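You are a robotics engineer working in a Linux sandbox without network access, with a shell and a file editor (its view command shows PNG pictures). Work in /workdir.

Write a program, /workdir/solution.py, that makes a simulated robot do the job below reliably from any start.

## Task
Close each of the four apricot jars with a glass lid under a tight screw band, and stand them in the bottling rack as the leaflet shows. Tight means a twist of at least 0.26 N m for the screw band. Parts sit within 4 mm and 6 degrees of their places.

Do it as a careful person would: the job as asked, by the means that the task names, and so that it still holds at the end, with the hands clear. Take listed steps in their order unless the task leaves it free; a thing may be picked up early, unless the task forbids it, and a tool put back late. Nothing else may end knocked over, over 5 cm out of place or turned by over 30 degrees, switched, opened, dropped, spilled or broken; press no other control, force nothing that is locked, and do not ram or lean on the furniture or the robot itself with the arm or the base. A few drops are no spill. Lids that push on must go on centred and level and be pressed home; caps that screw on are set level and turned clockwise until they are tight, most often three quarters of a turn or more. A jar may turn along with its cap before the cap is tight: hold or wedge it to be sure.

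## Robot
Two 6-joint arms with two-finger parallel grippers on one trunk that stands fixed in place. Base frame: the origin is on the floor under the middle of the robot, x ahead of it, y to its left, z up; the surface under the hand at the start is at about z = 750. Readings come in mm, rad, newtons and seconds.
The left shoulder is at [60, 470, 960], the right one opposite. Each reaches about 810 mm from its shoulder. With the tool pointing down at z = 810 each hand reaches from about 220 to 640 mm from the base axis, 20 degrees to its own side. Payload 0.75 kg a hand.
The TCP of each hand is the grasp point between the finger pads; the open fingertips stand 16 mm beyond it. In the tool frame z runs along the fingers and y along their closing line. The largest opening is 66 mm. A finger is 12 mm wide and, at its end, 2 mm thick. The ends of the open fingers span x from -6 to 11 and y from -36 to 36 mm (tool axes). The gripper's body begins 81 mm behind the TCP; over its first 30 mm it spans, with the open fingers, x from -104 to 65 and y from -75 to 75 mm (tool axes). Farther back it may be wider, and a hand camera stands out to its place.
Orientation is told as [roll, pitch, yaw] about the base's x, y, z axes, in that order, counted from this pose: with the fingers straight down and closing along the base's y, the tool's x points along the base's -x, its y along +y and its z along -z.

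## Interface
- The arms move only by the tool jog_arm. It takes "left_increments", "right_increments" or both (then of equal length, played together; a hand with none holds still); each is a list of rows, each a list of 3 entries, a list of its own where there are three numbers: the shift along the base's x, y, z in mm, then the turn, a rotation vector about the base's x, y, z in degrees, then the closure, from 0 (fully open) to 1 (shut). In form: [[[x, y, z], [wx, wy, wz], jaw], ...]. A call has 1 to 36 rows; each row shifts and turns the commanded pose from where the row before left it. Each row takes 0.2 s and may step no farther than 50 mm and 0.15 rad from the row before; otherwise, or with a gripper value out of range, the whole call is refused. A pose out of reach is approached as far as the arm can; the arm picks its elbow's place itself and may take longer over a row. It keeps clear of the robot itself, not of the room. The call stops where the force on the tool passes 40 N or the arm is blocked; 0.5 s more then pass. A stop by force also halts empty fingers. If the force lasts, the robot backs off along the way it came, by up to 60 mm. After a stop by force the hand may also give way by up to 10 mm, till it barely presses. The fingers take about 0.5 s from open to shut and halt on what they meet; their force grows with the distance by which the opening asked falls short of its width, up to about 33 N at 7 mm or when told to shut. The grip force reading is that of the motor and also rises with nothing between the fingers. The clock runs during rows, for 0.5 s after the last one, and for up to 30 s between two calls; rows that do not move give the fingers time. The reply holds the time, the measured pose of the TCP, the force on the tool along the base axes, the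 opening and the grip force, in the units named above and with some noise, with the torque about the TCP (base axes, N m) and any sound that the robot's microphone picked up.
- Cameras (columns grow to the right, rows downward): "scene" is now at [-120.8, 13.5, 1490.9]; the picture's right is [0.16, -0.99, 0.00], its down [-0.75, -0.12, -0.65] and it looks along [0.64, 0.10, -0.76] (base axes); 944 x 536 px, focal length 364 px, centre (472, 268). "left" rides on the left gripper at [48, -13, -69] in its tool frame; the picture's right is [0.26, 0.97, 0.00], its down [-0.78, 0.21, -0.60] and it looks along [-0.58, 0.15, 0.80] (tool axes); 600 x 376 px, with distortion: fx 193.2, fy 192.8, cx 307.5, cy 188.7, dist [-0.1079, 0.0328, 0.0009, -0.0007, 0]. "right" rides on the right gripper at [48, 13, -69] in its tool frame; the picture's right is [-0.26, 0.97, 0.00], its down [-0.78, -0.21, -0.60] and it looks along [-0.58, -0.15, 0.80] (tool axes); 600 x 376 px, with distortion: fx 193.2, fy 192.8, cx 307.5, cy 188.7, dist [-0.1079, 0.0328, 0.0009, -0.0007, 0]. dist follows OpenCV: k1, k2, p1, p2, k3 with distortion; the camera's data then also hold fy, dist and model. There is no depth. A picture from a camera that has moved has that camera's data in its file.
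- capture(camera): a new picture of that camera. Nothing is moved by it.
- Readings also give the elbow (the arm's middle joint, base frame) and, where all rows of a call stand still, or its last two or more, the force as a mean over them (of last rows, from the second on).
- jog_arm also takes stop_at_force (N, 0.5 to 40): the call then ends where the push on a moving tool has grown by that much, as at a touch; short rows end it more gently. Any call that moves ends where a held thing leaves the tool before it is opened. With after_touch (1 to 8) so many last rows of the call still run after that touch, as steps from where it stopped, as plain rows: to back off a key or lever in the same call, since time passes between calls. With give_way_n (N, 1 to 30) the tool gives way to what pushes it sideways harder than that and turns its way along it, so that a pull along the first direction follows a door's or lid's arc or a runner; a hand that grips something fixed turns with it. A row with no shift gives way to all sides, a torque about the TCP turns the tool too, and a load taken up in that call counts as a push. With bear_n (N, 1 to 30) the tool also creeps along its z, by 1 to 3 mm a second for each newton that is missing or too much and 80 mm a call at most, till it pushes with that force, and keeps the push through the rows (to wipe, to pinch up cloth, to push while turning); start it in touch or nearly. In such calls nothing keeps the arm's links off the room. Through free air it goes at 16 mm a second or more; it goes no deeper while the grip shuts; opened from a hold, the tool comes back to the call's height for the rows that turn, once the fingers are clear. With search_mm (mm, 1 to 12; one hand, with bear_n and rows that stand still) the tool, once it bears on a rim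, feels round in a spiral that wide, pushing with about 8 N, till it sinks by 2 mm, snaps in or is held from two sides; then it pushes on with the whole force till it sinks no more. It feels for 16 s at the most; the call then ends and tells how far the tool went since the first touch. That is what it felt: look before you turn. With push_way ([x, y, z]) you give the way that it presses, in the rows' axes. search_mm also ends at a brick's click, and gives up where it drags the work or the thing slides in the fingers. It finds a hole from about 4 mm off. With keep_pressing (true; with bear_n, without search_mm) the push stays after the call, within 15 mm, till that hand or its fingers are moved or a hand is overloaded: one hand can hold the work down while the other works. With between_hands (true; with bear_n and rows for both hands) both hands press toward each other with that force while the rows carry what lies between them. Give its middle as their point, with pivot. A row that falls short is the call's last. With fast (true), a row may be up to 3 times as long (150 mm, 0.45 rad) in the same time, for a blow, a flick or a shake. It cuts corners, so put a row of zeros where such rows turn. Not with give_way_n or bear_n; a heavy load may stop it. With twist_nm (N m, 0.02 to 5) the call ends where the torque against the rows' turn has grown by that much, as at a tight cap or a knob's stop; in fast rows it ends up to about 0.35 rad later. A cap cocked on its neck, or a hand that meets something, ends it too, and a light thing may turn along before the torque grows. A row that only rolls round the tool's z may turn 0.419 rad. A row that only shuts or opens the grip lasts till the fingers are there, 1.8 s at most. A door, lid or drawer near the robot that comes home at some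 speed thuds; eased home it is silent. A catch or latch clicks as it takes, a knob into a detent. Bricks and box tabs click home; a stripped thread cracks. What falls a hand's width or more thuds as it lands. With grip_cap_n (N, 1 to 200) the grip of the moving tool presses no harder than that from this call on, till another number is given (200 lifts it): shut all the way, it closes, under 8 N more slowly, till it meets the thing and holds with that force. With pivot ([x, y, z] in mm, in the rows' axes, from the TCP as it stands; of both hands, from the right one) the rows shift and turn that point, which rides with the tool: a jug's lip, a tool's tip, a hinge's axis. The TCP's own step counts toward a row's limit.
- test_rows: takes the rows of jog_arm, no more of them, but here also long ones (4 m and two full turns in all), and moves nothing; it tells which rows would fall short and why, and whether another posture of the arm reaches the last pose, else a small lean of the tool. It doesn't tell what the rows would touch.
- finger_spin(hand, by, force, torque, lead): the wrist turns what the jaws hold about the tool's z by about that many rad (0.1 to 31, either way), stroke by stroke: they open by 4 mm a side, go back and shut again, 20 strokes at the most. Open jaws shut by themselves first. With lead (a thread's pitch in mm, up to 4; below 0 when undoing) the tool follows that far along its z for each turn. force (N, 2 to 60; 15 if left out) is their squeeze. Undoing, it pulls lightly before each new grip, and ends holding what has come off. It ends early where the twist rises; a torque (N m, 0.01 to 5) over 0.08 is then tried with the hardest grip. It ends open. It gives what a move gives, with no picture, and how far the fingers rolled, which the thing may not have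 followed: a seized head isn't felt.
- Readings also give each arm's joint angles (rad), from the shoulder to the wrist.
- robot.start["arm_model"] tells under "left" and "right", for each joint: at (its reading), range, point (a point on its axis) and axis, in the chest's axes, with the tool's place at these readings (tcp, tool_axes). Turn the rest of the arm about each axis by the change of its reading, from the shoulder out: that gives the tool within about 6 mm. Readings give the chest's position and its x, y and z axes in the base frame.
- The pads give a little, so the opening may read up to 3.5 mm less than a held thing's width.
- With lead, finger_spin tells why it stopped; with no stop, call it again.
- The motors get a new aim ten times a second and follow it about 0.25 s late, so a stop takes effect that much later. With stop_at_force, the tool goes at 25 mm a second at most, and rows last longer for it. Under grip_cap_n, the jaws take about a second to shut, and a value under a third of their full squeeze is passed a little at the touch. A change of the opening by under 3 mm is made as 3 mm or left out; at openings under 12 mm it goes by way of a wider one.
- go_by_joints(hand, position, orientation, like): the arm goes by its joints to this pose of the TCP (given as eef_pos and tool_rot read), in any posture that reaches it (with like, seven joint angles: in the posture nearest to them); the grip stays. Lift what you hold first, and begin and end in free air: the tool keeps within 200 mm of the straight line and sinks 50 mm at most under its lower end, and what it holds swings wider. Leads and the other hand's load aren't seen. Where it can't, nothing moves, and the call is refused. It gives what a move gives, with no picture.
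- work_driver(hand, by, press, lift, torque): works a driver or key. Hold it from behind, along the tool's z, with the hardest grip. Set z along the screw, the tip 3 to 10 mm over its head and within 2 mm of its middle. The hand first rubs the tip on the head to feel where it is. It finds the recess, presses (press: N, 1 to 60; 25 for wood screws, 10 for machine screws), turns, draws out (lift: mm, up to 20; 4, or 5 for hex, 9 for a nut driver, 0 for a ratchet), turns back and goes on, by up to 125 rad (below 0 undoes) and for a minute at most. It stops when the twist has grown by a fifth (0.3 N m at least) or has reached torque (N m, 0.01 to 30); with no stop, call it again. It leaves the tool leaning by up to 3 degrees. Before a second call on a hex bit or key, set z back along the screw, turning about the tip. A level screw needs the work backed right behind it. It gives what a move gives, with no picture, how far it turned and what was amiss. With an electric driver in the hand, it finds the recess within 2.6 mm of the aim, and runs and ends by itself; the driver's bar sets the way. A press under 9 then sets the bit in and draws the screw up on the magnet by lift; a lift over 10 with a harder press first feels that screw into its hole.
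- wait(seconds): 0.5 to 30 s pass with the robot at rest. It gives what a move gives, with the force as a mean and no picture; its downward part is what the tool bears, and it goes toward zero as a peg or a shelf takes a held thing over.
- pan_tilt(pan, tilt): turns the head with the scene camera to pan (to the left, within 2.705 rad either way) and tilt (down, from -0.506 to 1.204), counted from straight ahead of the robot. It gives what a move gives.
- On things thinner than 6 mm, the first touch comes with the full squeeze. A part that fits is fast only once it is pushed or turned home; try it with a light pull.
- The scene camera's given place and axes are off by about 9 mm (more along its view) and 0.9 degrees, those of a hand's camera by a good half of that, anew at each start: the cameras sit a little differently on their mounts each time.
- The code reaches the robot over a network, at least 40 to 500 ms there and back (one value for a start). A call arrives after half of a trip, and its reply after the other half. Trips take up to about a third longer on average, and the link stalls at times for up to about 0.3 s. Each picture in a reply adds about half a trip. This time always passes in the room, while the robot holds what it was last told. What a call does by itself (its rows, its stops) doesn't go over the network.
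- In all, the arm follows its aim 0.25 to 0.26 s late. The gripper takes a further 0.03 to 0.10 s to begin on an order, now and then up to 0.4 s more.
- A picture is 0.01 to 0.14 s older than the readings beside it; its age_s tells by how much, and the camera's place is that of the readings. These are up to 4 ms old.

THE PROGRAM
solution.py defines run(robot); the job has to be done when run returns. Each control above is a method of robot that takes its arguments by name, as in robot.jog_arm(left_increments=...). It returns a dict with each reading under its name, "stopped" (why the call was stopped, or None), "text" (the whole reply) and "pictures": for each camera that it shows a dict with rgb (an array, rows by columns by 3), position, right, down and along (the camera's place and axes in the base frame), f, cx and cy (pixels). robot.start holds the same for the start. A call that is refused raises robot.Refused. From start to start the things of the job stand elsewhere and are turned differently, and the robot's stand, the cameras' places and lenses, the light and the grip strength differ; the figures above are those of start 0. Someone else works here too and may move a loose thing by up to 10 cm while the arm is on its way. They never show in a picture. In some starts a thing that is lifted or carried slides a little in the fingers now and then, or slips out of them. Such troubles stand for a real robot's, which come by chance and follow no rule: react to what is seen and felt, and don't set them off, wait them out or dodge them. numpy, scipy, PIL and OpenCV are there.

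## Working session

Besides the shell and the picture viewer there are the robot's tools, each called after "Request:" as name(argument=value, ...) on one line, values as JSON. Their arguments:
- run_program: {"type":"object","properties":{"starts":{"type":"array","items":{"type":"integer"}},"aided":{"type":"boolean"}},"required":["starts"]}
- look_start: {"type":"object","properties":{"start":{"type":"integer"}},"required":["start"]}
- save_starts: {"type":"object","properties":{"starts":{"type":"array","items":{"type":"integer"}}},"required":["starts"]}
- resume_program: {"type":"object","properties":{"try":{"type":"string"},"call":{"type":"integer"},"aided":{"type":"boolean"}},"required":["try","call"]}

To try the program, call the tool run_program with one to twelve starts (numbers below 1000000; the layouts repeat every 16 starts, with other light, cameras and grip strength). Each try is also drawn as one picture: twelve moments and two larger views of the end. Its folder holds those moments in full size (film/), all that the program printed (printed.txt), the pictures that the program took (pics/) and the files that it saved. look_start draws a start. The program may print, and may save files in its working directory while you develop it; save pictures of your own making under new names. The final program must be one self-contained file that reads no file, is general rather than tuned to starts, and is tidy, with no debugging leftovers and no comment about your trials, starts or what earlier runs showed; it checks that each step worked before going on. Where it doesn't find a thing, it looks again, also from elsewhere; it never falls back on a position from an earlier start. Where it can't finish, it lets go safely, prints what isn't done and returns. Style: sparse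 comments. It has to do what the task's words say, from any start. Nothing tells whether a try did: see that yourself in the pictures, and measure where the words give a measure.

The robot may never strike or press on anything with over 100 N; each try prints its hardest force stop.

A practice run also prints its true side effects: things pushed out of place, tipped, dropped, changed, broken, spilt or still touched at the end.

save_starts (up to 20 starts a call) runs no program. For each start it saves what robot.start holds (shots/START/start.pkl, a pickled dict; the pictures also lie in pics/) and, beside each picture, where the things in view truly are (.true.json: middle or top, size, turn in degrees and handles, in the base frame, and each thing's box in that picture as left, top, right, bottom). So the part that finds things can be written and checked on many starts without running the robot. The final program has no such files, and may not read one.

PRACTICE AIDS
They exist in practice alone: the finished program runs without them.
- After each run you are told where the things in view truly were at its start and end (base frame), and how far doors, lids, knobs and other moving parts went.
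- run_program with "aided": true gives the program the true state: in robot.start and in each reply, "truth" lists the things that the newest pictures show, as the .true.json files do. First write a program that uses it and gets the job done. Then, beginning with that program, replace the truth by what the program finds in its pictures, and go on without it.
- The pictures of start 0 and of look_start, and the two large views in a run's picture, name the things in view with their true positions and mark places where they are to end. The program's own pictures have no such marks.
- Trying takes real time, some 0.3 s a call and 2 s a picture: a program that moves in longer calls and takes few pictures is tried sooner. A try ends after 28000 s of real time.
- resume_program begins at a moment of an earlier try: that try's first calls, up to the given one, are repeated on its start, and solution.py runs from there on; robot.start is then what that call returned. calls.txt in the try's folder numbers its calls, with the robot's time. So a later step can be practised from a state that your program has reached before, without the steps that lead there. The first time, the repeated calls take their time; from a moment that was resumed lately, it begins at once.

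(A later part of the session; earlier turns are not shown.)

```bash
cd /workdir; cat src/arm.py src/vision.py
```

```text
import contextlib
import copy
import itertools
import time

import cv2
import numpy as np
from scipy.spatial import cKDTree
from scipy.spatial.transform import Rotation

UP = np.array([0.0, 0.0, 1.0])
TOOL_DOWN = np.diag([-1.0, 1.0, -1.0])
JOINTS = [0, 1, 3, 4, 5, 6]
FINGER_OUTLINE = np.array([(9, 4, 18), (9, -1, 18), (-8, -1, 18), (-8, 4, 18), (20, 20, -25), (-22, -1, -35)], float)


def turn(vector):
    return cv2.Rodrigues(np.asarray(vector, float))[0]


def turn_of(matrix):
    return Rotation.from_matrix(matrix).as_rotvec()


def unit(v):
    return v / (np.linalg.norm(v, axis=-1, keepdims=True) + 1e-12)


def cross(a, b):
    return a[..., [1, 2, 0]] * b[..., [2, 0, 1]] - a[..., [2, 0, 1]] * b[..., [1, 2, 0]]


class Chain:
    """Kinematics of one arm."""

    def __init__(self, model, chest):
        self.at = np.array(model["at"])[JOINTS]
        self.low, self.high = np.array(model["range"])[JOINTS].T
        self.points = np.array(model["point"])[JOINTS] + chest
        self.axes = unit(np.array(model["axis"])[JOINTS])
        self.tcp = np.array(model["tcp"]) + chest
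        self.tool = Rotation.from_matrix(np.array(model["tool_axes"]).T).as_matrix()
        self.shoulder = self.points[1]

    def frames(self, q):
        R, t = np.eye(3), np.zeros(3)
        points, axes = np.empty((6, 3)), np.empty((6, 3))
        for i, point in enumerate(self.points):
            points[i], axes[i] = R @ point + t, R @ self.axes[i]
            R = R @ turn(self.axes[i] * (q[i] - self.at[i]))
            t = points[i] - R @ point
        return R @ self.tcp + t, R @ self.tool, points, axes

    def pose(self, q):
        return self.frames(q)[:2]

    def solve(self, p, R, q, offset=0):
        for _ in range(40):
            p1, R1, points, axes = self.frames(q)
            miss = np.r_[p - p1, 200 * turn_of(R @ R1.T)]
            if np.abs(miss).max() < 0.02:
                break
            J = np.vstack([cross(axes, p1 - points).T, 200 * axes.T])
            step = np.linalg.solve(J.T @ J + 4 * np.eye(6), J.T @ miss)
            q = np.clip(q + step * min(1, 0.3 / np.abs(step).max()), self.low + offset + 0.01, self.high + offset - 0.01)
        return q, np.abs(miss).max() < 0.5

    def weight(self, q, load=0.0):
        """Rough gravity torque on each joint, N m, with a load in kg."""
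        p, R, points, axes = self.frames(q)
        moment = np.zeros((6, 3))
        for last, mass, middle in ((1, 0.8, (points[1] + points[2]) / 2), (2, 1.0, (points[2] + points[4]) / 2),
                                   (4, 0.9, (points[4] + p) / 2 - 20 * R[:, 2]), (4, load, p)):
            moment[:last + 1] += mass * cross(middle - points[:last + 1], -UP)
        return 0.00981 * (moment * axes).sum(1)


class Arm:
    """One arm, steered by the true pose of its tool against the friction of its joints."""

    def __init__(self, robot, side):
        self.robot, self.side = robot, side
        self.sign = 1 if side == "left" else -1
        self.chain = Chain(robot.start["arm_model"][side], np.array(robot.start["chest position"]))
        self.trim = np.zeros(12)
        self.white = np.array([5, 0.04, 0.12])
        self.partner = self.held = None
        self.jaw, self.lag = 0.0, np.zeros(3)
        self.read(robot.start)
        self.aim = self.q + self.lead(self.q, 0)
        view = View(robot.start["pictures"][side])
        self.mount = (view.p - self.p) @ self.R, self.R.T @ view.R

    def read(self, reply):
        self.reply = reply
        p = np.array(reply[self.side + "_eef_pos"], float)
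        R = Rotation.from_euler("xyz", reply[self.side + "_tool_rot"]).as_matrix() @ TOOL_DOWN
        self.q = self.chain.solve(p, R, np.array(reply[self.side + "_joint angles"])[JOINTS])[0]
        self.width = reply[self.side + "_grip_width"]
        self.p, self.R = self.pose(self.q)

    def pose(self, q):
        return self.chain.pose(q + self.trim[:6] / LEVER)

    def camera(self, q):
        """The true pose of the hand's camera at these joint readings, and its twist for each trim."""
        p, R, points, axes = self.chain.frames(q + self.trim[:6] / LEVER)
        place, axes_in_tool = twisted(*self.mount, self.trim[6:])
        eye = p + R @ place
        joints = np.vstack([cross(axes, eye - points).T / LEVER, axes.T])
        return eye, R @ axes_in_tool, np.hstack([joints, np.kron(np.eye(2), R)])

    def view_of(self, picture):
        view = View(picture)
        R = view.R @ self.mount[1].T
        view.arm, view.q = self, self.chain.solve(view.p - R @ self.mount[0], R, self.q)[0]
        view.balance(self.white)
        self.locate(view)
        return view

    def locate(self, view):
        """Gives a view its camera's true pose and masks the fingers in it."""
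        view.p, view.R, _ = self.camera(view.q)
        view.clear[:] = 1
        p, R = self.pose(view.q)
        for side in (-1, 1):
            corners = view.pixels((FINGER_OUTLINE + [0, self.width / 2, 0]) * [1, side, 1] @ R.T + p)
            rays = corners[[0, 2]] + 900 * unit(corners[4:] - corners[[0, 2]])
            cv2.fillConvexPoly(view.clear, cv2.convexHull(np.int32(np.vstack([corners[:4], rays]))), 0)

    def look(self):
        time.sleep(0.25)
        view = self.view_of(self.robot.capture(camera=self.side)["pictures"][self.side])
        self.q = view.q
        self.p, self.R = self.pose(self.q)
        return view

    def solve(self, p, R, seed):
        offset = self.trim[:6] / LEVER
        q, found = self.chain.solve(p, R, seed + offset, offset)
        return q - offset, found and q[2] > 0.25

    def posture(self, p, R):
        """Joint readings for a pose with the forearm rolled as little as may be, or None."""
        away, ahead = p - self.chain.shoulder, R[:, 2] - R[:, 0]
        heading = np.arctan2(away[1], away[0])
        spin = (np.arctan2(ahead[1], ahead[0]) - heading + np.pi) % (2 * np.pi) - np.pi
        for bend in (1.0, -0.7):
            q, found = self.solve(p, R, np.array([-self.sign * heading, 0.5, 1.2, 0, bend, self.sign * 0.92 * spin]))
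            if found and abs(q[3]) < 1.75:
                return q
        return None

    def strain(self, q):
        """The torque of the arm's own weight on its shoulder, N m."""
        return abs(self.chain.weight(q)[1])

    def lead(self, q, way):
        """How far the aim has to lead each joint, against gravity and friction, to move it one way (+1, -1 or 0)."""
        weight = self.chain.weight(q, self.held.kind.mass if self.held else 0)
        friction = np.array([1.8, 10.5 + 1.15 * abs(weight[1]), 6.2, 1, 2.2, 1.2])
        return (way * friction - weight * [0, 3.0, 1.7, 0, 5.5, 0]) / 1000

    def facing(self, p, tilt=0.0, spin=0.0):
        """Tool axes at p: fingers leaning away from the shoulder by tilt, turned about the vertical by spin."""
        away = np.asarray(p)[:2] - self.chain.shoulder[:2]
        heading = np.arctan2(away[1], away[0]) + np.radians(spin)
        return turn(UP * heading) @ turn([0, -np.radians(tilt), 0]) @ TOOL_DOWN

    def order(self, control, **arguments):
        """Runs one of the robot's controls. Gives whether it ran to its end."""
        reply = control(**arguments)
        for arm in (self, self.partner):
            arm.read(reply)
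        if reply["stopped"]:
            self.aim = self.q
        elif "out of reach" in reply["text"]:
            self.aim = self.q + self.lead(self.q, 0)
        else:
            return True
        return False

    def jog(self, rows, rest=0, **options):
        rows = rows + [[[0, 0, 0], [0, 0, 0], self.jaw]] * rest
        return self.order(self.robot.jog_arm, **{self.side + "_increments": rows}, **options)

    def steer(self, aim):
        """Takes a new aim for the joints. Gives the rows that lead there."""
        (p0, R0), (p1, R1), self.aim = self.chain.pose(self.aim), self.chain.pose(aim), aim
        shift, spin = p1 - p0, turn_of(R1 @ R0.T)
        n = int(max(np.linalg.norm(shift) / 49, np.linalg.norm(spin) / 0.147)) + 1
        return [[(shift / n).tolist(), np.degrees(spin / n).tolist(), self.jaw]] * n

    def follow(self, path, rest=0, **options):
        """Plays joint waypoints, taking up each joint's dead band where it turns round."""
        q = self.q
        while path:
            rows = []
            while path and len(rows) < 27:
                goal = path.pop(0)
                moving = np.abs(goal - q) > 0.0005
                rows += self.steer(np.where(moving, goal + self.lead(goal, np.sign(goal - q)), self.aim))
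                q = np.where(moving, goal, q)
            if not self.jog(rows, 0 if path else rest, **options):
                return False
        return True

    def swing(self, goal, splits=2):
        """Goes straight through joint space."""
        if not self.follow([self.q + 0.02 * (goal - self.q)]):
            return False
        before, self.aim, self.lag = self.aim, goal + self.lead(goal, np.sign(goal - self.q)), np.zeros(3)
        p, R = self.chain.pose(self.aim)
        angles = Rotation.from_matrix(R @ TOOL_DOWN).as_euler("xyz")
        try:
            return self.order(self.robot.go_by_joints, hand=self.side, position=p.tolist(), orientation=angles.tolist(),
                              like=np.insert(goal, 2, 0).tolist())
        except self.robot.Refused:
            self.aim = before
            return splits > 0 and self.swing((self.q + goal) / 2, splits - 1) and self.swing(goal, splits - 1)

    def roll(self, angle, rest=0, **options):
        """Turns the last joint alone, as near to an angle as its range allows."""
        others = self.aim[:5]
        goal = np.r_[self.q[:5], np.clip(angle, self.chain.low[5] + 0.06, self.chain.high[5] - 0.06)]
        count = int(abs(goal[5] - self.q[5]) / 0.14) + 1
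        free = self.follow(list(np.linspace(self.q, goal, count + 1)[1:]), rest, **options)
        if "torque" in (self.reply["stopped"] or ""):
            self.aim = np.r_[others, self.q[5]]
        return free

    def line(self, p, R, step=30.0):
        """Joint waypoints of a straight move that slows toward its end."""
        shift, spin = p - self.p, turn_of(R @ self.R.T)
        n = int(max(np.linalg.norm(shift) / step, np.linalg.norm(spin) / 0.12)) + 1
        parts = list(np.arange(1, n) / n) + ([1 - 0.35 / n, 1 - 0.08 / n] if n > 1 else []) + [1]
        q, path = self.q, []
        for s in parts:
            q, found = self.solve(self.p + s * shift, turn(s * spin) @ self.R, q)
            if not found:
                return None
            path.append(q)
        return path

    def move(self, p, R=None, step=30.0, rest=0, **options):
        path = self.line(np.asarray(p, float), self.R if R is None else R, step)
        return bool(path) and self.follow(path, rest, **options)

    def point(self, tip):
        return self.p + self.R @ tip

    def close_in(self, target, R, way, stages, tip=(0, 0, 0)):
        """Brings a point of the tool toward a target in stages, each of which makes up for the last one's miss."""
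        for back in stages:
            if not self.move(target + back * way + self.lag - R @ tip, R, 14, rest=2):
                return False
            miss = target + back * way - self.point(tip)
            self.lag = np.clip(self.lag + 0.8 * miss, -5, 5)
        return True

    def grip(self, opening):
        """Works the fingers, with each joint aimed at the middle of its dead band so that it doesn't creep."""
        rows = self.steer(self.q + self.lead(self.q, 0))
        self.jaw = float(np.clip(1 - opening / 66, 0, 1))
        self.jog(rows, rest=2)
        return self.width


LEVER = 200.0


def twisted(p, R, twist):
    """A pose shifted by twist[:3] and turned in place by twist[3:] / LEVER."""
    return p + twist[:3], turn(twist[3:] / LEVER) @ R


def twist_between(p0, R0, p1, R1):
    return np.r_[p1 - p0, LEVER * turn_of(R1 @ R0.T)]


def ramp(x, low, high):
    return np.clip((x - low) / (high - low), 0, 1)


TONES = {
    "board": lambda light, red, yellow: ramp(red + yellow, 0.33, -0.02),
    "bright": lambda light, red, yellow: ramp(light - 1.5 * (red + yellow), -0.7, 0.1),
    "metal": lambda light, red, yellow: ramp(0.4 * red + yellow, 0.01, -0.11),
    "dark": lambda light, red, yellow: -1.5 * np.exp(light),
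    "rim": lambda light, red, yellow: 3 * light,
    "orange": lambda light, red, yellow: ramp(red + 0.3 * yellow, 0.2, 0.48) * ramp(red - np.minimum(0.4 * yellow, 0.385), -0.08, 0),
    "syrup": lambda light, red, yellow: 0.7 * (light + red + yellow),
    "gold": lambda light, red, yellow: ramp(yellow - 1.6 * red, -0.05, 0.15) * ramp(yellow, 0.15, 0.5),
    "green": lambda light, red, yellow: ramp(red, -0.02, -0.18) * ramp(yellow, 0.22, 0.1),
    "khaki": lambda light, red, yellow: ramp(yellow - 1.6 * red, 0.05, 0.15) * ramp(yellow, 0.5, 0.35),
    "any": lambda light, red, yellow: np.dstack([1.5 * light, 4 * red, 2.5 * yellow]),
    "faint": lambda light, red, yellow: np.dstack([3 * light, 8 * red, 5 * yellow]),
}


class View:
    """A picture with its camera. Colours are log ratios, counted from the colour of the board."""

    def __init__(self, picture):
        self.rgb = np.asarray(picture["rgb"])
        self.p = np.array(picture["position"], float)
        self.R = Rotation.from_matrix(np.array([picture["right"], picture["down"], picture["along"]]).T).as_matrix()
        self.focal = np.array([picture["f"], picture.get("fy", picture["f"])])
        self.middle = np.array([picture["cx"], picture["cy"]])
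        self.lens = picture.get("dist", [0] * 5)
        r, g, b = cv2.split(np.log(cv2.GaussianBlur(self.rgb.astype(np.float32), (0, 0), 0.7) + 4))
        self.raw = np.dstack([g, r - g, g - b])
        self.clear = np.ones(g.shape, np.uint8)
        self.balance(np.array([5, 0.04, 0.12]))

    def balance(self, white):
        self.white, self.tones = white, {}

    def tone(self, name):
        if name not in self.tones:
            self.tones[name] = TONES[name](*cv2.split(self.raw - np.float32(self.white))).astype(np.float32)
        return self.tones[name]

    def pixels(self, points):
        local = (points - self.p) @ self.R
        xy = local[..., :2] / np.maximum(local[..., 2:], 1e-3)
        xy = xy * np.minimum(1, 4 / (np.linalg.norm(xy, axis=-1, keepdims=True) + 1e-9))
        x, y, rr = xy[..., 0], xy[..., 1], (xy ** 2).sum(-1)
        k1, k2, p1, p2, k3 = self.lens
        gain = 1 + rr * (k1 + rr * (k2 + rr * k3))
        return self.middle + self.focal * np.stack([x * gain + 2 * p1 * x * y + p2 * (rr + 2 * x * x),
                                                    y * gain + 2 * p2 * x * y + p1 * (rr + 2 * y * y)], -1)

    def at(self, image, pixels):
        grid = np.clip(pixels, -9, 9999).astype(np.float32)
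        return cv2.remap(image, grid if grid.ndim == 3 else grid[None], None, cv2.INTER_LINEAR)

    def edges(self, outline, tone, reach):
        """For outline points (point, tangent, outward): pixels to the edge, its strength, and pixels per mm."""
        points, along, outward = outline.transpose(1, 0, 2)
        spot = self.pixels(points)
        slope = np.stack([self.pixels(points + 0.1 * e) - spot for e in np.eye(3)], -1) * 10
        tangent = unit(np.einsum("nij,nj->ni", slope, along))
        normal = tangent[:, ::-1] * [1, -1]
        gain = np.einsum("ni,nij->nj", normal, slope)
        side = np.where((gain * outward).sum(1) < 0, -1, 1)[:, None]
        normal, gain = normal * side, gain * side
        steps = np.arange(-int(2 * reach) - 4, int(2 * reach) + 5) / 2
        line = spot[:, None] + steps[:, None] * normal[:, None]
        profile = sum(self.at(self.tone(tone), line + s * tangent[:, None]) for s in (-1.5, 0, 1.5)) / 3
        inner, centre, outer = profile[:, :-6], profile[:, 3:-3], profile[:, 6:]
        if profile.ndim == 3:
            strength = np.linalg.norm(inner - outer, axis=2)
        elif tone == "rim":
            strength = 2 * centre - inner - outer - 0.5 * np.abs(inner - outer)
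        else:
            strength = inner - outer
        steps, rows = steps[3:-3], np.arange(len(spot))
        usable = self.at(self.clear, line)
        usable = (usable[:, :-6] & usable[:, 6:]) > 0
        merit = np.minimum(strength, 0.4 + 0.2 * strength) * np.exp(-0.5 * (steps / reach) ** 2) * usable
        best = merit[:, 1:-1].argmax(1) + 1
        for _ in range(2):
            best = np.clip(best + np.sign(strength[rows, best + 1] - strength[rows, best - 1]).astype(int)
                           * (np.maximum(strength[rows, best + 1], strength[rows, best - 1]) > strength[rows, best]),
                           1, len(steps) - 2)
        before, peak, after = (strength[rows, best + k] for k in (-1, 0, 1))
        offset = steps[best] + 0.25 * np.clip((after - before) / (2 * peak - before - after + 1e-6), -1, 1)
        seen = usable[:, len(steps) // 2]
        found = ramp(peak, 0.08, 0.3) * seen * usable[rows, best] * (peak >= np.maximum(before, after))
        return offset, found, gain, seen


def circle(radius, height, count=32, middle=(0, 0)):
    angle = (np.arange(count) + 0.5) * 2 * np.pi / count
    out = np.stack([np.cos(angle), np.sin(angle), 0 * angle], 1)
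    return np.stack([radius * out + [*middle, height], cross(UP, out), out], 1)


def stroke(a, b, outward, count):
    a, b = np.asarray(a, float), np.asarray(b, float)
    points = a + (np.arange(count)[:, None] + 0.5) / count * (b - a)
    return np.stack(np.broadcast_arrays(points, unit(b - a), np.asarray(outward, float)), 1)


def slab(half_x, half_y, top, eye, spacing):
    """The top edges of a flat box: those whose side face shows from eye, and the others."""
    parts = [np.zeros((0, 3, 3))], [np.zeros((0, 3, 3))]
    for out, half, length in (([1, 0, 0], half_x, half_y), ([-1, 0, 0], half_x, half_y),
                              ([0, 1, 0], half_y, half_x), ([0, -1, 0], half_y, half_x)):
        out = np.array(out, float)
        middle, along = half * out + UP * top, cross(UP, out) * length
        parts[int(eye @ out < half)].append(stroke(middle - along, middle + along, out, int(2 * length / spacing)))
    return np.vstack(parts[0]), np.vstack(parts[1])


def contour(profile, eye, count=36):
    """The outline of a convex round body with this (radius, height) profile, as seen from eye."""
    profile = np.array([(0, profile[0][1]), *profile, (0, profile[-1][1])], float)
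    normals = unit(np.diff(profile, axis=0)[:, ::-1] * [1, -1])
    out = circle(1, 0, count)[:, 2]
    facing = [nr * (out @ eye - r) + nh * (eye[2] - h) > 0 for (r, h), (nr, nh) in zip(profile, normals)]
    parts = []
    for i in range(1, len(normals)):
        (r, h), (nr, nh) = profile[i], normals[i]
        ring = circle(r, h, count)
        ring[:, 2] = ring[:, 0] - UP * profile[:, 1].mean()
        parts.append(ring[facing[i - 1] != facing[i]])
        grazing = (r - nh * (eye[2] - h) / nr) / (np.hypot(*eye[:2]) + 1e-9) if nr > 0.01 else 2
        for side in (-1, 1) if abs(grazing) < 1 else ():
            angle = np.arctan2(eye[1], eye[0]) + side * np.arccos(grazing)
            way, (r1, h1) = np.array([np.cos(angle), np.sin(angle), 0]), profile[i + 1]
            parts.append(stroke(r * way + h * UP, r1 * way + h1 * UP, nr * way + nh * UP, int((h1 - h) / 6) + 1))
    return np.vstack(parts)


def board_shape(eye):
    return list(zip(("bright", "board"), slab(150, 370, 0, eye, 8)))


def rack_shape(eye):
    return [("metal", np.vstack(slab(88, 88, 3.8, eye, 8))),
            ("rim", np.vstack([circle(33.7, 31.5, 28, cup) for cup in CUPS]))]


def fingers_shape(eye):
    """The ends of the open fingers, in the tool's frame."""
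    edges = np.vstack([stroke([8.2, 36.6, 13], [13.5, 47.1, -12], [1, 1, 0], 16),
                       stroke([-3.2, 33.3, 13], [-16.1, 36.6, -24], [-1, -1, 0], 20),
                       stroke([-0.6, 33, 16], [6.1, 33, 16], UP, 4)])
    return [("dark", np.vstack([edges, edges * [1, -1, 1]]))]


CUPS = [(x, y) for x in (45, -45) for y in (-45, 45)]


def match(view, shape, p, R, reach):
    """Edges near a body's outline: their offsets, weights, pixels per twist of the body, and which are in view."""
    found = []
    for tone, outline in shape((view.p - p) @ R):
        if len(outline):
            outline = outline @ R.T
            lever = outline[:, 0].copy()
            outline[:, 0] += p
            offset, weight, gain, seen = view.edges(outline, tone, reach)
            found.append((offset, weight, np.hstack([gain, cross(lever, gain) / LEVER]), seen))
    return [np.concatenate(part) for part in zip(*found)]


def align(view, shape, p, R, expected, stiffness, reaches):
    """Moves a body till its outline lies on the picture's edges; stiffness ties it to the expected pose."""
    for reach in reaches:
        offset, weight, gain, seen = match(view, shape, p, R, reach)
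        pull, step = twist_between(p, R, *expected), np.zeros(6)
        for scale in (reach / 2, reach / 3, reach / 4):
            w = weight / (1 + ((offset - gain @ step) / scale) ** 2) / max(1, scale) ** 2
            firmness = (gain.T * w) @ gain + stiffness
            step = np.linalg.solve(firmness, (gain.T * w) @ offset + stiffness @ pull)
        p, R = twisted(p, R, step)
    hits = (weight * np.exp(-0.5 * (offset - gain @ step) ** 2)).sum()
    return p, R, hits, seen.sum(), firmness
```

```bash
cd /workdir; cat src/calib.py src/parts.py
```

```text
LEVEL = np.eye(3)
FLAT = [0, 1, 5]
CHANCE = np.random.default_rng(0)


def carried(lever):
    """Turns a twist about one point into the same twist about a point this far from it."""
    matrix = np.eye(6)
    matrix[:3, 3:] = cross(np.eye(3), lever).T / LEVER
    return matrix


def spring(shift, degrees):
    return np.diag(1 / np.r_[np.ones(3) * shift, np.ones(3) * np.radians(degrees) * LEVER] ** 2)


class Fixture:
    def __init__(self, shape, p, R):
        self.shape, self.p, self.R = shape, np.asarray(p, float), R


def sight(view, fixtures, shift, degrees, reaches, tries=1):
    """Corrects the pose of a view's camera by the outlines of known things. Gives the share of them found."""
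    outlines = []
    for thing in fixtures:
        for tone, outline in thing.shape((view.p - thing.p) @ thing.R):
            outline = outline @ thing.R.T
            outline[:, 0] += thing.p - view.p
            spot = view.pixels(outline[:, 0] + view.p)
            outlines.append((tone, outline[(np.abs(spot - view.middle) < view.middle + 60).all(1)]))
    if sum(len(outline) for _, outline in outlines) < 10:
        return 0
    stiffness, best = spring(shift, degrees), None
    for attempt in range(tries):
        start = twisted(view.p, LEVEL, CHANCE.normal(size=6) / np.sqrt(np.diag(stiffness)) * (attempt > 0))
        p, R, hits, seen, _ = align(view, lambda eye: outlines, *start, (view.p, LEVEL), stiffness, reaches)
        moved = twist_between(view.p, LEVEL, p, R)
        merit = hits - 0.5 * moved @ stiffness @ moved
        if best is None or merit > best[0]:
            best = merit, p, R, hits / (seen + 5)
    _, p, R, share = best
    view.p, view.R = view.p - (p - view.p) @ R, R.T @ view.R
    return share


TRIM_SPREAD = np.array([4, 2, 2, 8, 8, 8, 7, 5, 7, 2, 2, 2.0])


def sight_fingers(arm, views):
    """Finds where a hand's camera sits from how its fingers show. Gives a view of them with the room blurred away."""
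    own = copy.copy(views[0])
    own.raw, own.clear = np.mean([view.raw for view in views], 0), np.ones_like(own.clear)
    own.balance(np.median([view.white for view in views], 0))
    own.p, own.R = arm.mount
    sight(own, [Fixture(fingers_shape, 0 * UP, LEVEL)], 5, 0.3, (16, 12, 8, 6, 4, 3, 2.5), 16)
    arm.trim[6:] = twist_between(*arm.mount, own.p, own.R)
    return own


def adjust(arms, own_views, views, fixtures):
    """One least-squares step for the arms' trims, the fixtures' places and the views' camera poses."""
    first = 12 * len(arms) + 3 * len(fixtures)
    size = first + 6 * len(views)
    terms = []

    def term(columns, matrix, wanted, weight, scale, whole=False):
        terms.append((np.concatenate(columns), matrix, wanted, weight, scale, whole))

    for i, (arm, own) in enumerate(zip(arms, own_views)):
        term([12 * i + np.arange(12)], np.diag(1 / TRIM_SPREAD), -arm.trim / TRIM_SPREAD, 1, 99)
        own.p, own.R = twisted(*arm.mount, arm.trim[6:])
        offset, weight, gain, _ = match(own, fingers_shape, 0 * UP, LEVEL, 2.5)
        term([12 * i + 6 + np.arange(6)], -gain @ carried(-own.p), offset, weight, 0.8)
    for k, view in enumerate(views):
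        own, i = first + 6 * k + np.arange(6), arms.index(view.arm)
        p, R, sway = view.arm.camera(view.q)
        term([own, 12 * i + np.arange(12)], np.hstack([np.eye(6), -sway]) / 0.6,
             twist_between(view.p, view.R, p, R) / 0.6, 1, 5, True)
        for j, thing in enumerate(fixtures):
            offset, weight, gain, _ = match(view, thing.shape, thing.p, thing.R, 2.5)
            term([own, 12 * len(arms) + 3 * j + np.arange(3)],
                 np.hstack([-gain @ carried(thing.p - view.p), gain[:, FLAT]]), offset, weight, 0.8)
    step = np.zeros(size)
    for attempt in range(8):
        firmness, push = 1e-4 * np.eye(size), np.zeros(size)
        for columns, matrix, wanted, weight, scale, whole in terms:
            miss = (wanted - matrix @ step[columns]) ** 2
            w = weight / (1 + (miss.sum() if whole else miss) / scale ** 2)
            firmness[np.ix_(columns, columns)] += (matrix.T * w) @ matrix
            push[columns] += (matrix.T * w) @ wanted
        step = np.linalg.solve(firmness, push)
    for i, arm in enumerate(arms):
        arm.trim = arm.trim + step[12 * i:12 * i + 12]
    for j, thing in enumerate(fixtures):
        twist = np.zeros(6)
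        twist[FLAT] = step[12 * len(arms) + 3 * j:][:3]
        thing.p, thing.R = twisted(thing.p, thing.R, twist)
    for k, view in enumerate(views):
        view.p, view.R = twisted(view.p, view.R, step[first + 6 * k:][:6])


def calibrate(arms, views, fixtures):
    """Finds each arm's joint offsets and camera mount from views of the board and the rack."""
    own_views = [sight_fingers(arm, [view for view in views if view.arm is arm]) for arm in arms]
    for shift, degrees, reaches, tries in ((12, 3, (24, 16, 12, 8, 6, 4, 3, 2.5), 10), (4, 1, (10, 8, 6, 4, 3, 2.5), 4),
                                           (1.5, 0.4, (5, 4, 3, 2.5), 1), (1, 0.3, (3, 2.5), 1)):
        shares = []
        for arm in arms:
            arm.white = np.median([board_colour(view, fixtures[0]) for view in views if view.arm is arm], 0)
        for view in views:
            view.arm.locate(view)
            view.balance(np.r_[board_colour(view, fixtures[0])[0], view.arm.white[1:]])
            shares.append(sight(view, fixtures, shift, degrees, reaches, tries))
        for _ in range(3):
            adjust(arms, own_views, views, fixtures)
    return shares


TABLE, BOARD = 750.0, 762.0
NEAR = 300
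CONTENTS = [(25.8, -34), (25.8, 18), (20.7, 32.6)]
FILLING = [(26, -38.5), (27, -34.5), (27, 17), (21.5, 26)]
NECK = [(25, 29), (25, 41.5)]
KNOB = [(14.9, 1), (15.4, 10)]
FLANGE = [(23.8, -4), (23.7, 2.2)]
SKIRT = [(28.3, -8.3), (28.7, 8.5)]


def jar_shape(eye):
    """From the side: the filling and the bare neck. From above: the fruit's sides and the syrup in the mouth."""
    steep = (eye[2] - 42) / np.hypot(*eye[:2])
    if steep < 0.25 and np.linalg.norm(eye) < NEAR:
        body, neck, level = contour(FILLING, eye), contour(NECK, eye), circle(21.5, 32)
        level = level[level[:, 2] @ eye > 0.4 * np.hypot(*eye[:2])]
        return [("any", body[body[:, 0, 2] < 26]), ("any", level), ("faint", neck[neck[:, 0, 2] > 29])]
    body, lit = contour(CONTENTS, eye), circle(*CONTENTS[-1])
    if steep > 0.5:
        lit[lit[:, 2] @ eye > 0.12 * np.hypot(*eye[:2]), 0, 2] = 42
    return [("orange", body[body[:, 0, 2] < 24]), ("syrup", lit)]


def lid_shape(eye):
    return [("green", contour(KNOB, eye)), ("any", contour(FLANGE, eye))]


def band_shape(eye):
    brink = circle(28.2, 9)
    brink = brink[(brink[:, 2] @ eye > 28 + 0.2 * np.linalg.norm(eye)) & (25 < eye[2] < NEAR)]
    return [("gold", contour(SKIRT, eye)), ("any", brink)] + [("any", circle(17.9, 9))] * int(eye[2] > 25)


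class Kind:
    """A sort of part: its size, its looks, and its grips: heights of pads and fingertips along its axis, and a cost."""

    def __init__(self, name, radius, half, tone, profile, outline, hold, cover=None, cover_at=0):
        self.name, self.radius, self.half, self.tone, self.profile = name, radius, half, tone, profile
        self.outline, self.cover, self.cover_at = outline, cover, cover_at
        self.top = 56 if cover else half
        self.opening, self.widths, *self.grips = hold
        self.mass = 0.25 if tone == "orange" else 0.0

    def shape(self, eye):
        if not self.cover:
            return self.outline(eye)
        body, lift = contour(self.profile, eye), np.outer([1, 0, 0], UP * self.cover_at)
        cover = [(tone, line + lift) for tone, line in self.cover.outline(eye - lift[0])]
        from_above = 0.75 * np.linalg.norm(eye) < eye[2] < NEAR
        return cover if from_above else cover[:2] + [("orange", body[body[:, 0, 2] < 17])]


BY_BODY_OR_NECK = 66, (46, 61), (11, -1, 0), (35.5, 29, 1.2)
LID = Kind("glass lid", 24.5, 10, "green", KNOB, lid_shape, (46, (28, 35.5), (7.5, 3.2, 0)))
BAND = Kind("screw band", 28.5, 9, "gold", SKIRT, band_shape, (66, (51, 59), (3, -4, 0)))
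OPEN = Kind("open jar", 29, 42, "orange", CONTENTS, jar_shape, BY_BODY_OR_NECK)
LIDDED = Kind("jar with a lid", 29, 42, "orange", CONTENTS[:2], None, BY_BODY_OR_NECK, LID, 46)
BANDED = Kind("jar with a loose band", 29, 42, "orange", CONTENTS[:2], None, BY_BODY_OR_NECK[:3], BAND, 46)
CLOSED = Kind("closed jar", 29, 42, "orange", CONTENTS[:2], None, (66, (51, 61), (42, 31, 0), (11, -1, 1.2)), BAND, 40)


def axes_along(axis):
    swing = cross(UP, axis)
    return turn((unit(swing) if np.abs(swing).max() > 1e-6 else LEVEL[0]) * np.arccos(np.clip(axis[2], -1, 1)))


class Part:
    def __init__(self, kind, p, axis=UP, score=0.0):
        self.kind, self.p, self.axis, self.score = kind, np.asarray(p, float), np.asarray(axis, float), score

    @property
    def R(self):
        return axes_along(self.axis)

    @property
    def tilt(self):
        return np.degrees(np.arccos(np.clip(self.axis[2], -1, 1)))

    def cover(self):
        return Part(self.kind.cover, self.p + self.kind.cover_at * self.axis, self.axis)

    def pivoted(self, height, way, angle):
        """This part, turned about a line through its axis at some height."""
        axis = turn(way * angle) @ self.axis
        return Part(self.kind, self.p + height * (self.axis - axis), axis)

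    def bounds(self):
        return [(self.kind.radius, -self.kind.half), (self.kind.radius, self.kind.top)]

    def carried_to(self, p, R):
        """This part, given in a frame, where that frame has this pose."""
        return Part(self.kind, p + R @ self.p, R @ self.axis)

    def hull(self, view, profile=None, grow=0):
        """The part's silhouette in a picture, as a polygon."""
        rings = np.vstack([circle(r + grow, h + grow * np.sign(h - 5), 20)[:, 0] for r, h in profile or self.kind.profile])
        return cv2.convexHull(np.int32(view.pixels(rings @ self.R.T + self.p).clip(-2000, 2000) * 8))[:, 0]

    def hide(self, view, grow=3):
        profile = [(27, -40), (27, 21), (22, 35)] if self.kind is OPEN else self.bounds()
        cv2.fillConvexPoly(view.clear, self.hull(view, profile, grow), 0, shift=3)

    def likeness(self, view):
        """How well the part's colour fills its silhouette and ends there, from 0 to 1."""
        outer = self.hull(view, grow=10)
        low = np.maximum(outer.min(0) // 8, 0)
        window = tuple(slice(a, max(a, b)) for a, b in zip(low[::-1], outer.max(0)[::-1] // 8 + 1))
        tone, clear = view.tone(self.kind.tone)[window], view.clear[window]
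        zones = np.zeros(clear.shape, np.uint8)
        if not zones.size:
            return 0.0
        layers = [(outer, 1), (self.hull(view, grow=2), 0), (self.hull(view, grow=-1.5), 2)]
        if self.kind is BAND:
            layers.append((self.hull(view, [(17.9, 9)]), 0))
        if self.kind.cover:
            layers.append((self.hull(view, [(28.5, 22), (28.5, 55)]), 0))
        for polygon, zone in layers:
            cv2.fillConvexPoly(zones, polygon - 8 * low, zone, shift=3)
        inside, around = (tone[(zones == zone) & (clear > 0)] for zone in (2, 1))
        return float(inside.sum() / (len(inside) + 0.1 * (zones == 2).sum() + 1) - around.sum() / (len(around) + 1))

    def evidence(self, view):
        """How well colour and edges bear this part out, from 0 to 2."""
        if self.kind.cover and np.linalg.norm(view.p - self.p) < NEAR:
            return 0.8 * self.cover().evidence(view) + 0.4 * max(self.likeness(view), 0.2)
        offset, weight, _, seen = match(view, self.kind.shape, self.p, self.R, 2.2)
        score = self.likeness(view) + (weight * np.exp(-0.5 * offset ** 2)).sum() / (seen.sum() + 8)
        return score * ramp(self.cover().likeness(view), 0.1, 0.4) if self.kind.cover else score

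    def fitted(self, view, freedom, blur):
        """A copy that lies on the picture's edges; blur is how many mm it may be off to begin with."""
        scale = view.focal[0] / np.linalg.norm(self.p - view.p)
        reaches = np.maximum(blur * scale * np.array([1.5, 1, 0.6, 0.3, 0.1, 0]), 2.2)
        p, R = align(view, self.kind.shape, self.p, self.R, (self.p, self.R), freedom, reaches)[:2]
        part = Part(self.kind, p, R[:, 2])
        part.score = part.evidence(view)
        return part


def freedom(across, height, degrees):
    return np.diag(1 / np.array([across, across, height, *[np.radians(degrees) * LEVER] * 2, 0.1]) ** 2)


def point_under(view, pixels, z):
    """Where the rays of pixels meet a level plane."""
    wanted = xy = (np.asarray(pixels) - view.middle) / view.focal
    for _ in range(12):
        rays = np.insert(xy, 2, 1, axis=-1) @ view.R.T
        xy = xy + 0.8 * (wanted - (view.pixels(view.p + rays) - view.middle) / view.focal)
    return view.p + rays * (z - view.p[2]) / np.minimum(rays[..., 2:], -0.01)


def plan_grid(middle, half_x, half_y, step, z):
    x, y = np.meshgrid(np.arange(-half_x, half_x + 1, step), np.arange(-half_y, half_y + 1, step), indexing="ij")
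    return np.stack([x + middle[0], y + middle[1], z + 0 * x], -1)


def find_rectangle(view, image, grid, half_x, half_y, yaws):
    """The place and turn of the rectangle in which a picture stands out most from what is around it."""
    step, best = grid[1, 0, 0] - grid[0, 0, 0], (-np.inf,)
    plan = view.at(image, view.pixels(grid))
    span = step * int(np.hypot(half_x, half_y) / step + 6)
    for yaw in np.radians(yaws):
        local = plan_grid([0, 0], span, span, step, 0) @ turn(UP * yaw)
        depth = np.minimum(half_x - np.abs(local[..., 0]), half_y - np.abs(local[..., 1]))
        kernel = np.sign(depth) * (np.abs(depth) < 20)
        kernel = kernel / np.where(kernel > 0, (kernel > 0).sum(), (kernel < 0).sum())
        merit = cv2.filter2D(plan, -1, kernel, borderType=cv2.BORDER_REPLICATE)
        if merit.max() > best[0]:
            best = merit.max(), grid.reshape(-1, 3)[merit.argmax()], turn(UP * yaw)
    return best


def settle(view, thing, across, degrees, reaches):
    """Slides a fixture on its level till it lies on the picture's edges. Gives the share of them found."""
    stiffness = np.diag(1 / np.array([across, across, 0.01, 0.01, 0.01, np.radians(degrees) * LEVER]) ** 2)
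    thing.p, thing.R, hits, seen, _ = align(view, thing.shape, thing.p, thing.R, (thing.p, thing.R), stiffness, reaches)
    return hits / (seen + 20)


def board_colour(view, board):
    spots = view.pixels(plan_grid([0, 0], 135, 350, 12, 0).reshape(-1, 3) @ board.R.T + board.p)
    colours = view.at(view.raw, spots)[0][view.at(view.clear, spots)[0] > 0]
    return np.median(colours, 0) if len(colours) > 50 else view.white


def find_board(view):
    grid = plan_grid([550, 0], 350, 750, 5, BOARD)
    light, red, yellow = cv2.split(view.raw - np.median(view.at(view.raw, view.pixels(grid[20:-20, 50:-50])), (0, 1)))
    pale = ramp(red + yellow, 0, -0.25) * ramp(light, -0.4, 0)
    _, p, R = find_rectangle(view, pale, grid, 150, 370, np.arange(-30, 31, 2))
    board = Fixture(board_shape, p, R)
    view.balance(board_colour(view, board))
    return board, sight(view, [board], 9, 1, (6, 5, 4, 3, 2.5), 4)


def find_rack(view, board):
    grid = plan_grid(board.p, 200, 420, 4, BOARD + 12)
    _, p, R = find_rectangle(view, view.tone("metal"), grid, 88, 88, np.arange(-45, 45, 5))
    tries = [Fixture(rack_shape, [p[0] + dx, p[1] + dy, BOARD], R) for dx in (-8, 0, 8) for dy in (-6, 6)]
    shares = [settle(view, rack, 10, 5, (4, 3, 3, 2.5)) for rack in tries]
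    return tries[np.argmax(shares)], max(shares)


def table_span(view, board):
    """How far the table reaches to the right and left of the board's middle; the floor is orange."""
    local = plan_grid([0, 0], 250, 900, 5, TABLE - BOARD)
    plan = cv2.GaussianBlur(view.at(view.tone("orange"), view.pixels(local @ board.R.T + board.p)), (0, 0), 3)
    y = local[0, np.median(plan, 0) > 0.22, 1]
    return max(y[y < -400], default=-900), min(y[y > 400], default=900)


def keep_to_table(view, board, span):
    size = view.clear.shape[::-1]
    pixels = np.dstack(np.meshgrid(*(np.arange(1.5, n, 4) for n in size)))
    x, y, _ = cv2.split((point_under(view, pixels, TABLE) - board.p) @ board.R)
    view.clear &= cv2.resize(np.uint8((np.abs(x) < 400) & (span[0] + 5 < y) & (y < span[1] - 5)), size)


def find_cloth(view, grid):
    """Points on the surface of the big khaki heap, which is hidden from further search."""
    disc = cv2.getStructuringElement(cv2.MORPH_ELLIPSE, (23, 23))
    khaki = np.uint8(cv2.GaussianBlur(view.tone("khaki"), (0, 0), 1.5) > 0.4) & view.clear
    heap = cv2.morphologyEx(cv2.morphologyEx(khaki, cv2.MORPH_CLOSE, disc[8:15, 8:15]), cv2.MORPH_OPEN, disc)
    view.clear &= 1 - heap
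    plan = view.at(heap, view.pixels(grid + UP * 10))
    depth = cv2.distanceTransform(plan, cv2.DIST_L2, 3) * (grid[1, 0, 0] - grid[0, 0, 0])
    points = grid * [1, 1, 0] + UP * (TABLE + np.minimum(20 + 1.2 * depth, 115))[..., None]
    return points[::5, ::5][plan[::5, ::5] > 0]


def over_board(board, p):
    """How far inside the board's edge a point lies, and the way out."""
    local = (p - board.p) @ board.R
    depths = [150, 370] - np.abs(local[:2])
    nearest = depths.argmin()
    return depths[nearest], board.R[:, nearest] * np.sign(local[nearest])


def resting_poses(view, kind, pixel, board):
    """The ways in which a part that shows at this pixel may rest."""
    depth, out = over_board(board, point_under(view, pixel, BOARD + kind.half))
    ways = [(UP, z + kind.half) for z, possible in ((BOARD, depth > -10), (TABLE, depth < max(-5, 14 - kind.radius))) if possible]
    if kind in (LID, BAND) and -kind.radius - 8 < depth < 10:
        ways += [(turn(cross(UP, out) * a) @ UP, TABLE + 3 + kind.half + 14 * a) for a in (0.33, 0.6)]
    if kind in (OPEN, CLOSED):
        ground = BOARD if depth > 0 else TABLE
        ways += [(turn(UP * a) @ [np.cos(rise), 0, np.sin(rise)], ground + kind.radius + 36 * rise)
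                 for a in np.arange(12) * np.pi / 6 for rise in (0, 0.3)]
    middle = np.mean(kind.profile, 0)[1] * (kind is not OPEN)
    return [Part(kind, point_under(view, pixel, z + middle * axis[2]) - middle * axis, axis) for axis, z in ways]


def best_fit(view, poses, blur):
    """The best of several guesses at a part's pose. Standing level is the likeliest."""
    def fit(part):
        level = part.tilt < 0.5
        found = part.fitted(view, freedom(15, 0.05, 0.05) if level else freedom(15, 3, 8), blur)
        found.axis = UP if level else found.axis
        found.score -= 0 if level else 0.2 + 0.008 * abs(found.tilt - part.tilt)
        return found

    poses = sorted(poses, key=lambda part: -part.likeness(view) - (part.tilt < 0.5))
    found = [max(map(fit, poses[:7]), key=lambda part: part.score)]
    if found[0].tilt > 55:
        found.append(fit(Part(found[0].kind, found[0].p - 10 * found[0].axis, found[0].axis * [-1, -1, 1])))
    return max(found, key=lambda part: part.score)


def find_parts(view, kind, board, grid, most, least_score):
    """Finds parts of one kind over a stretch of the table, and hides them from further search."""
    step, found = grid[1, 0, 0] - grid[0, 0, 0], []
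    pixels = view.pixels(grid + UP * kind.half)
    untried = np.ones(grid.shape[:2], np.float32)
    for _ in range(most + 4):
        plan = view.at(view.tone(kind.tone), pixels) * view.at(view.clear, pixels)
        width = kind.profile[0][0] / step
        merit = (cv2.GaussianBlur(plan, (0, 0), 0.8 * width) - 0.8 * cv2.GaussianBlur(plan, (0, 0), 2 * width)) * untried
        spot = np.unravel_index(merit.argmax(), merit.shape)
        if merit[spot] < 0.06 or len(found) >= most:
            break
        cv2.circle(untried, spot[::-1], int(25 / step), 0, -1)
        part = best_fit(view, resting_poses(view, kind, pixels[spot], board), 8)
        if part.score > least_score:
            found.append(part)
            part.hide(view, 1)
    return found
```

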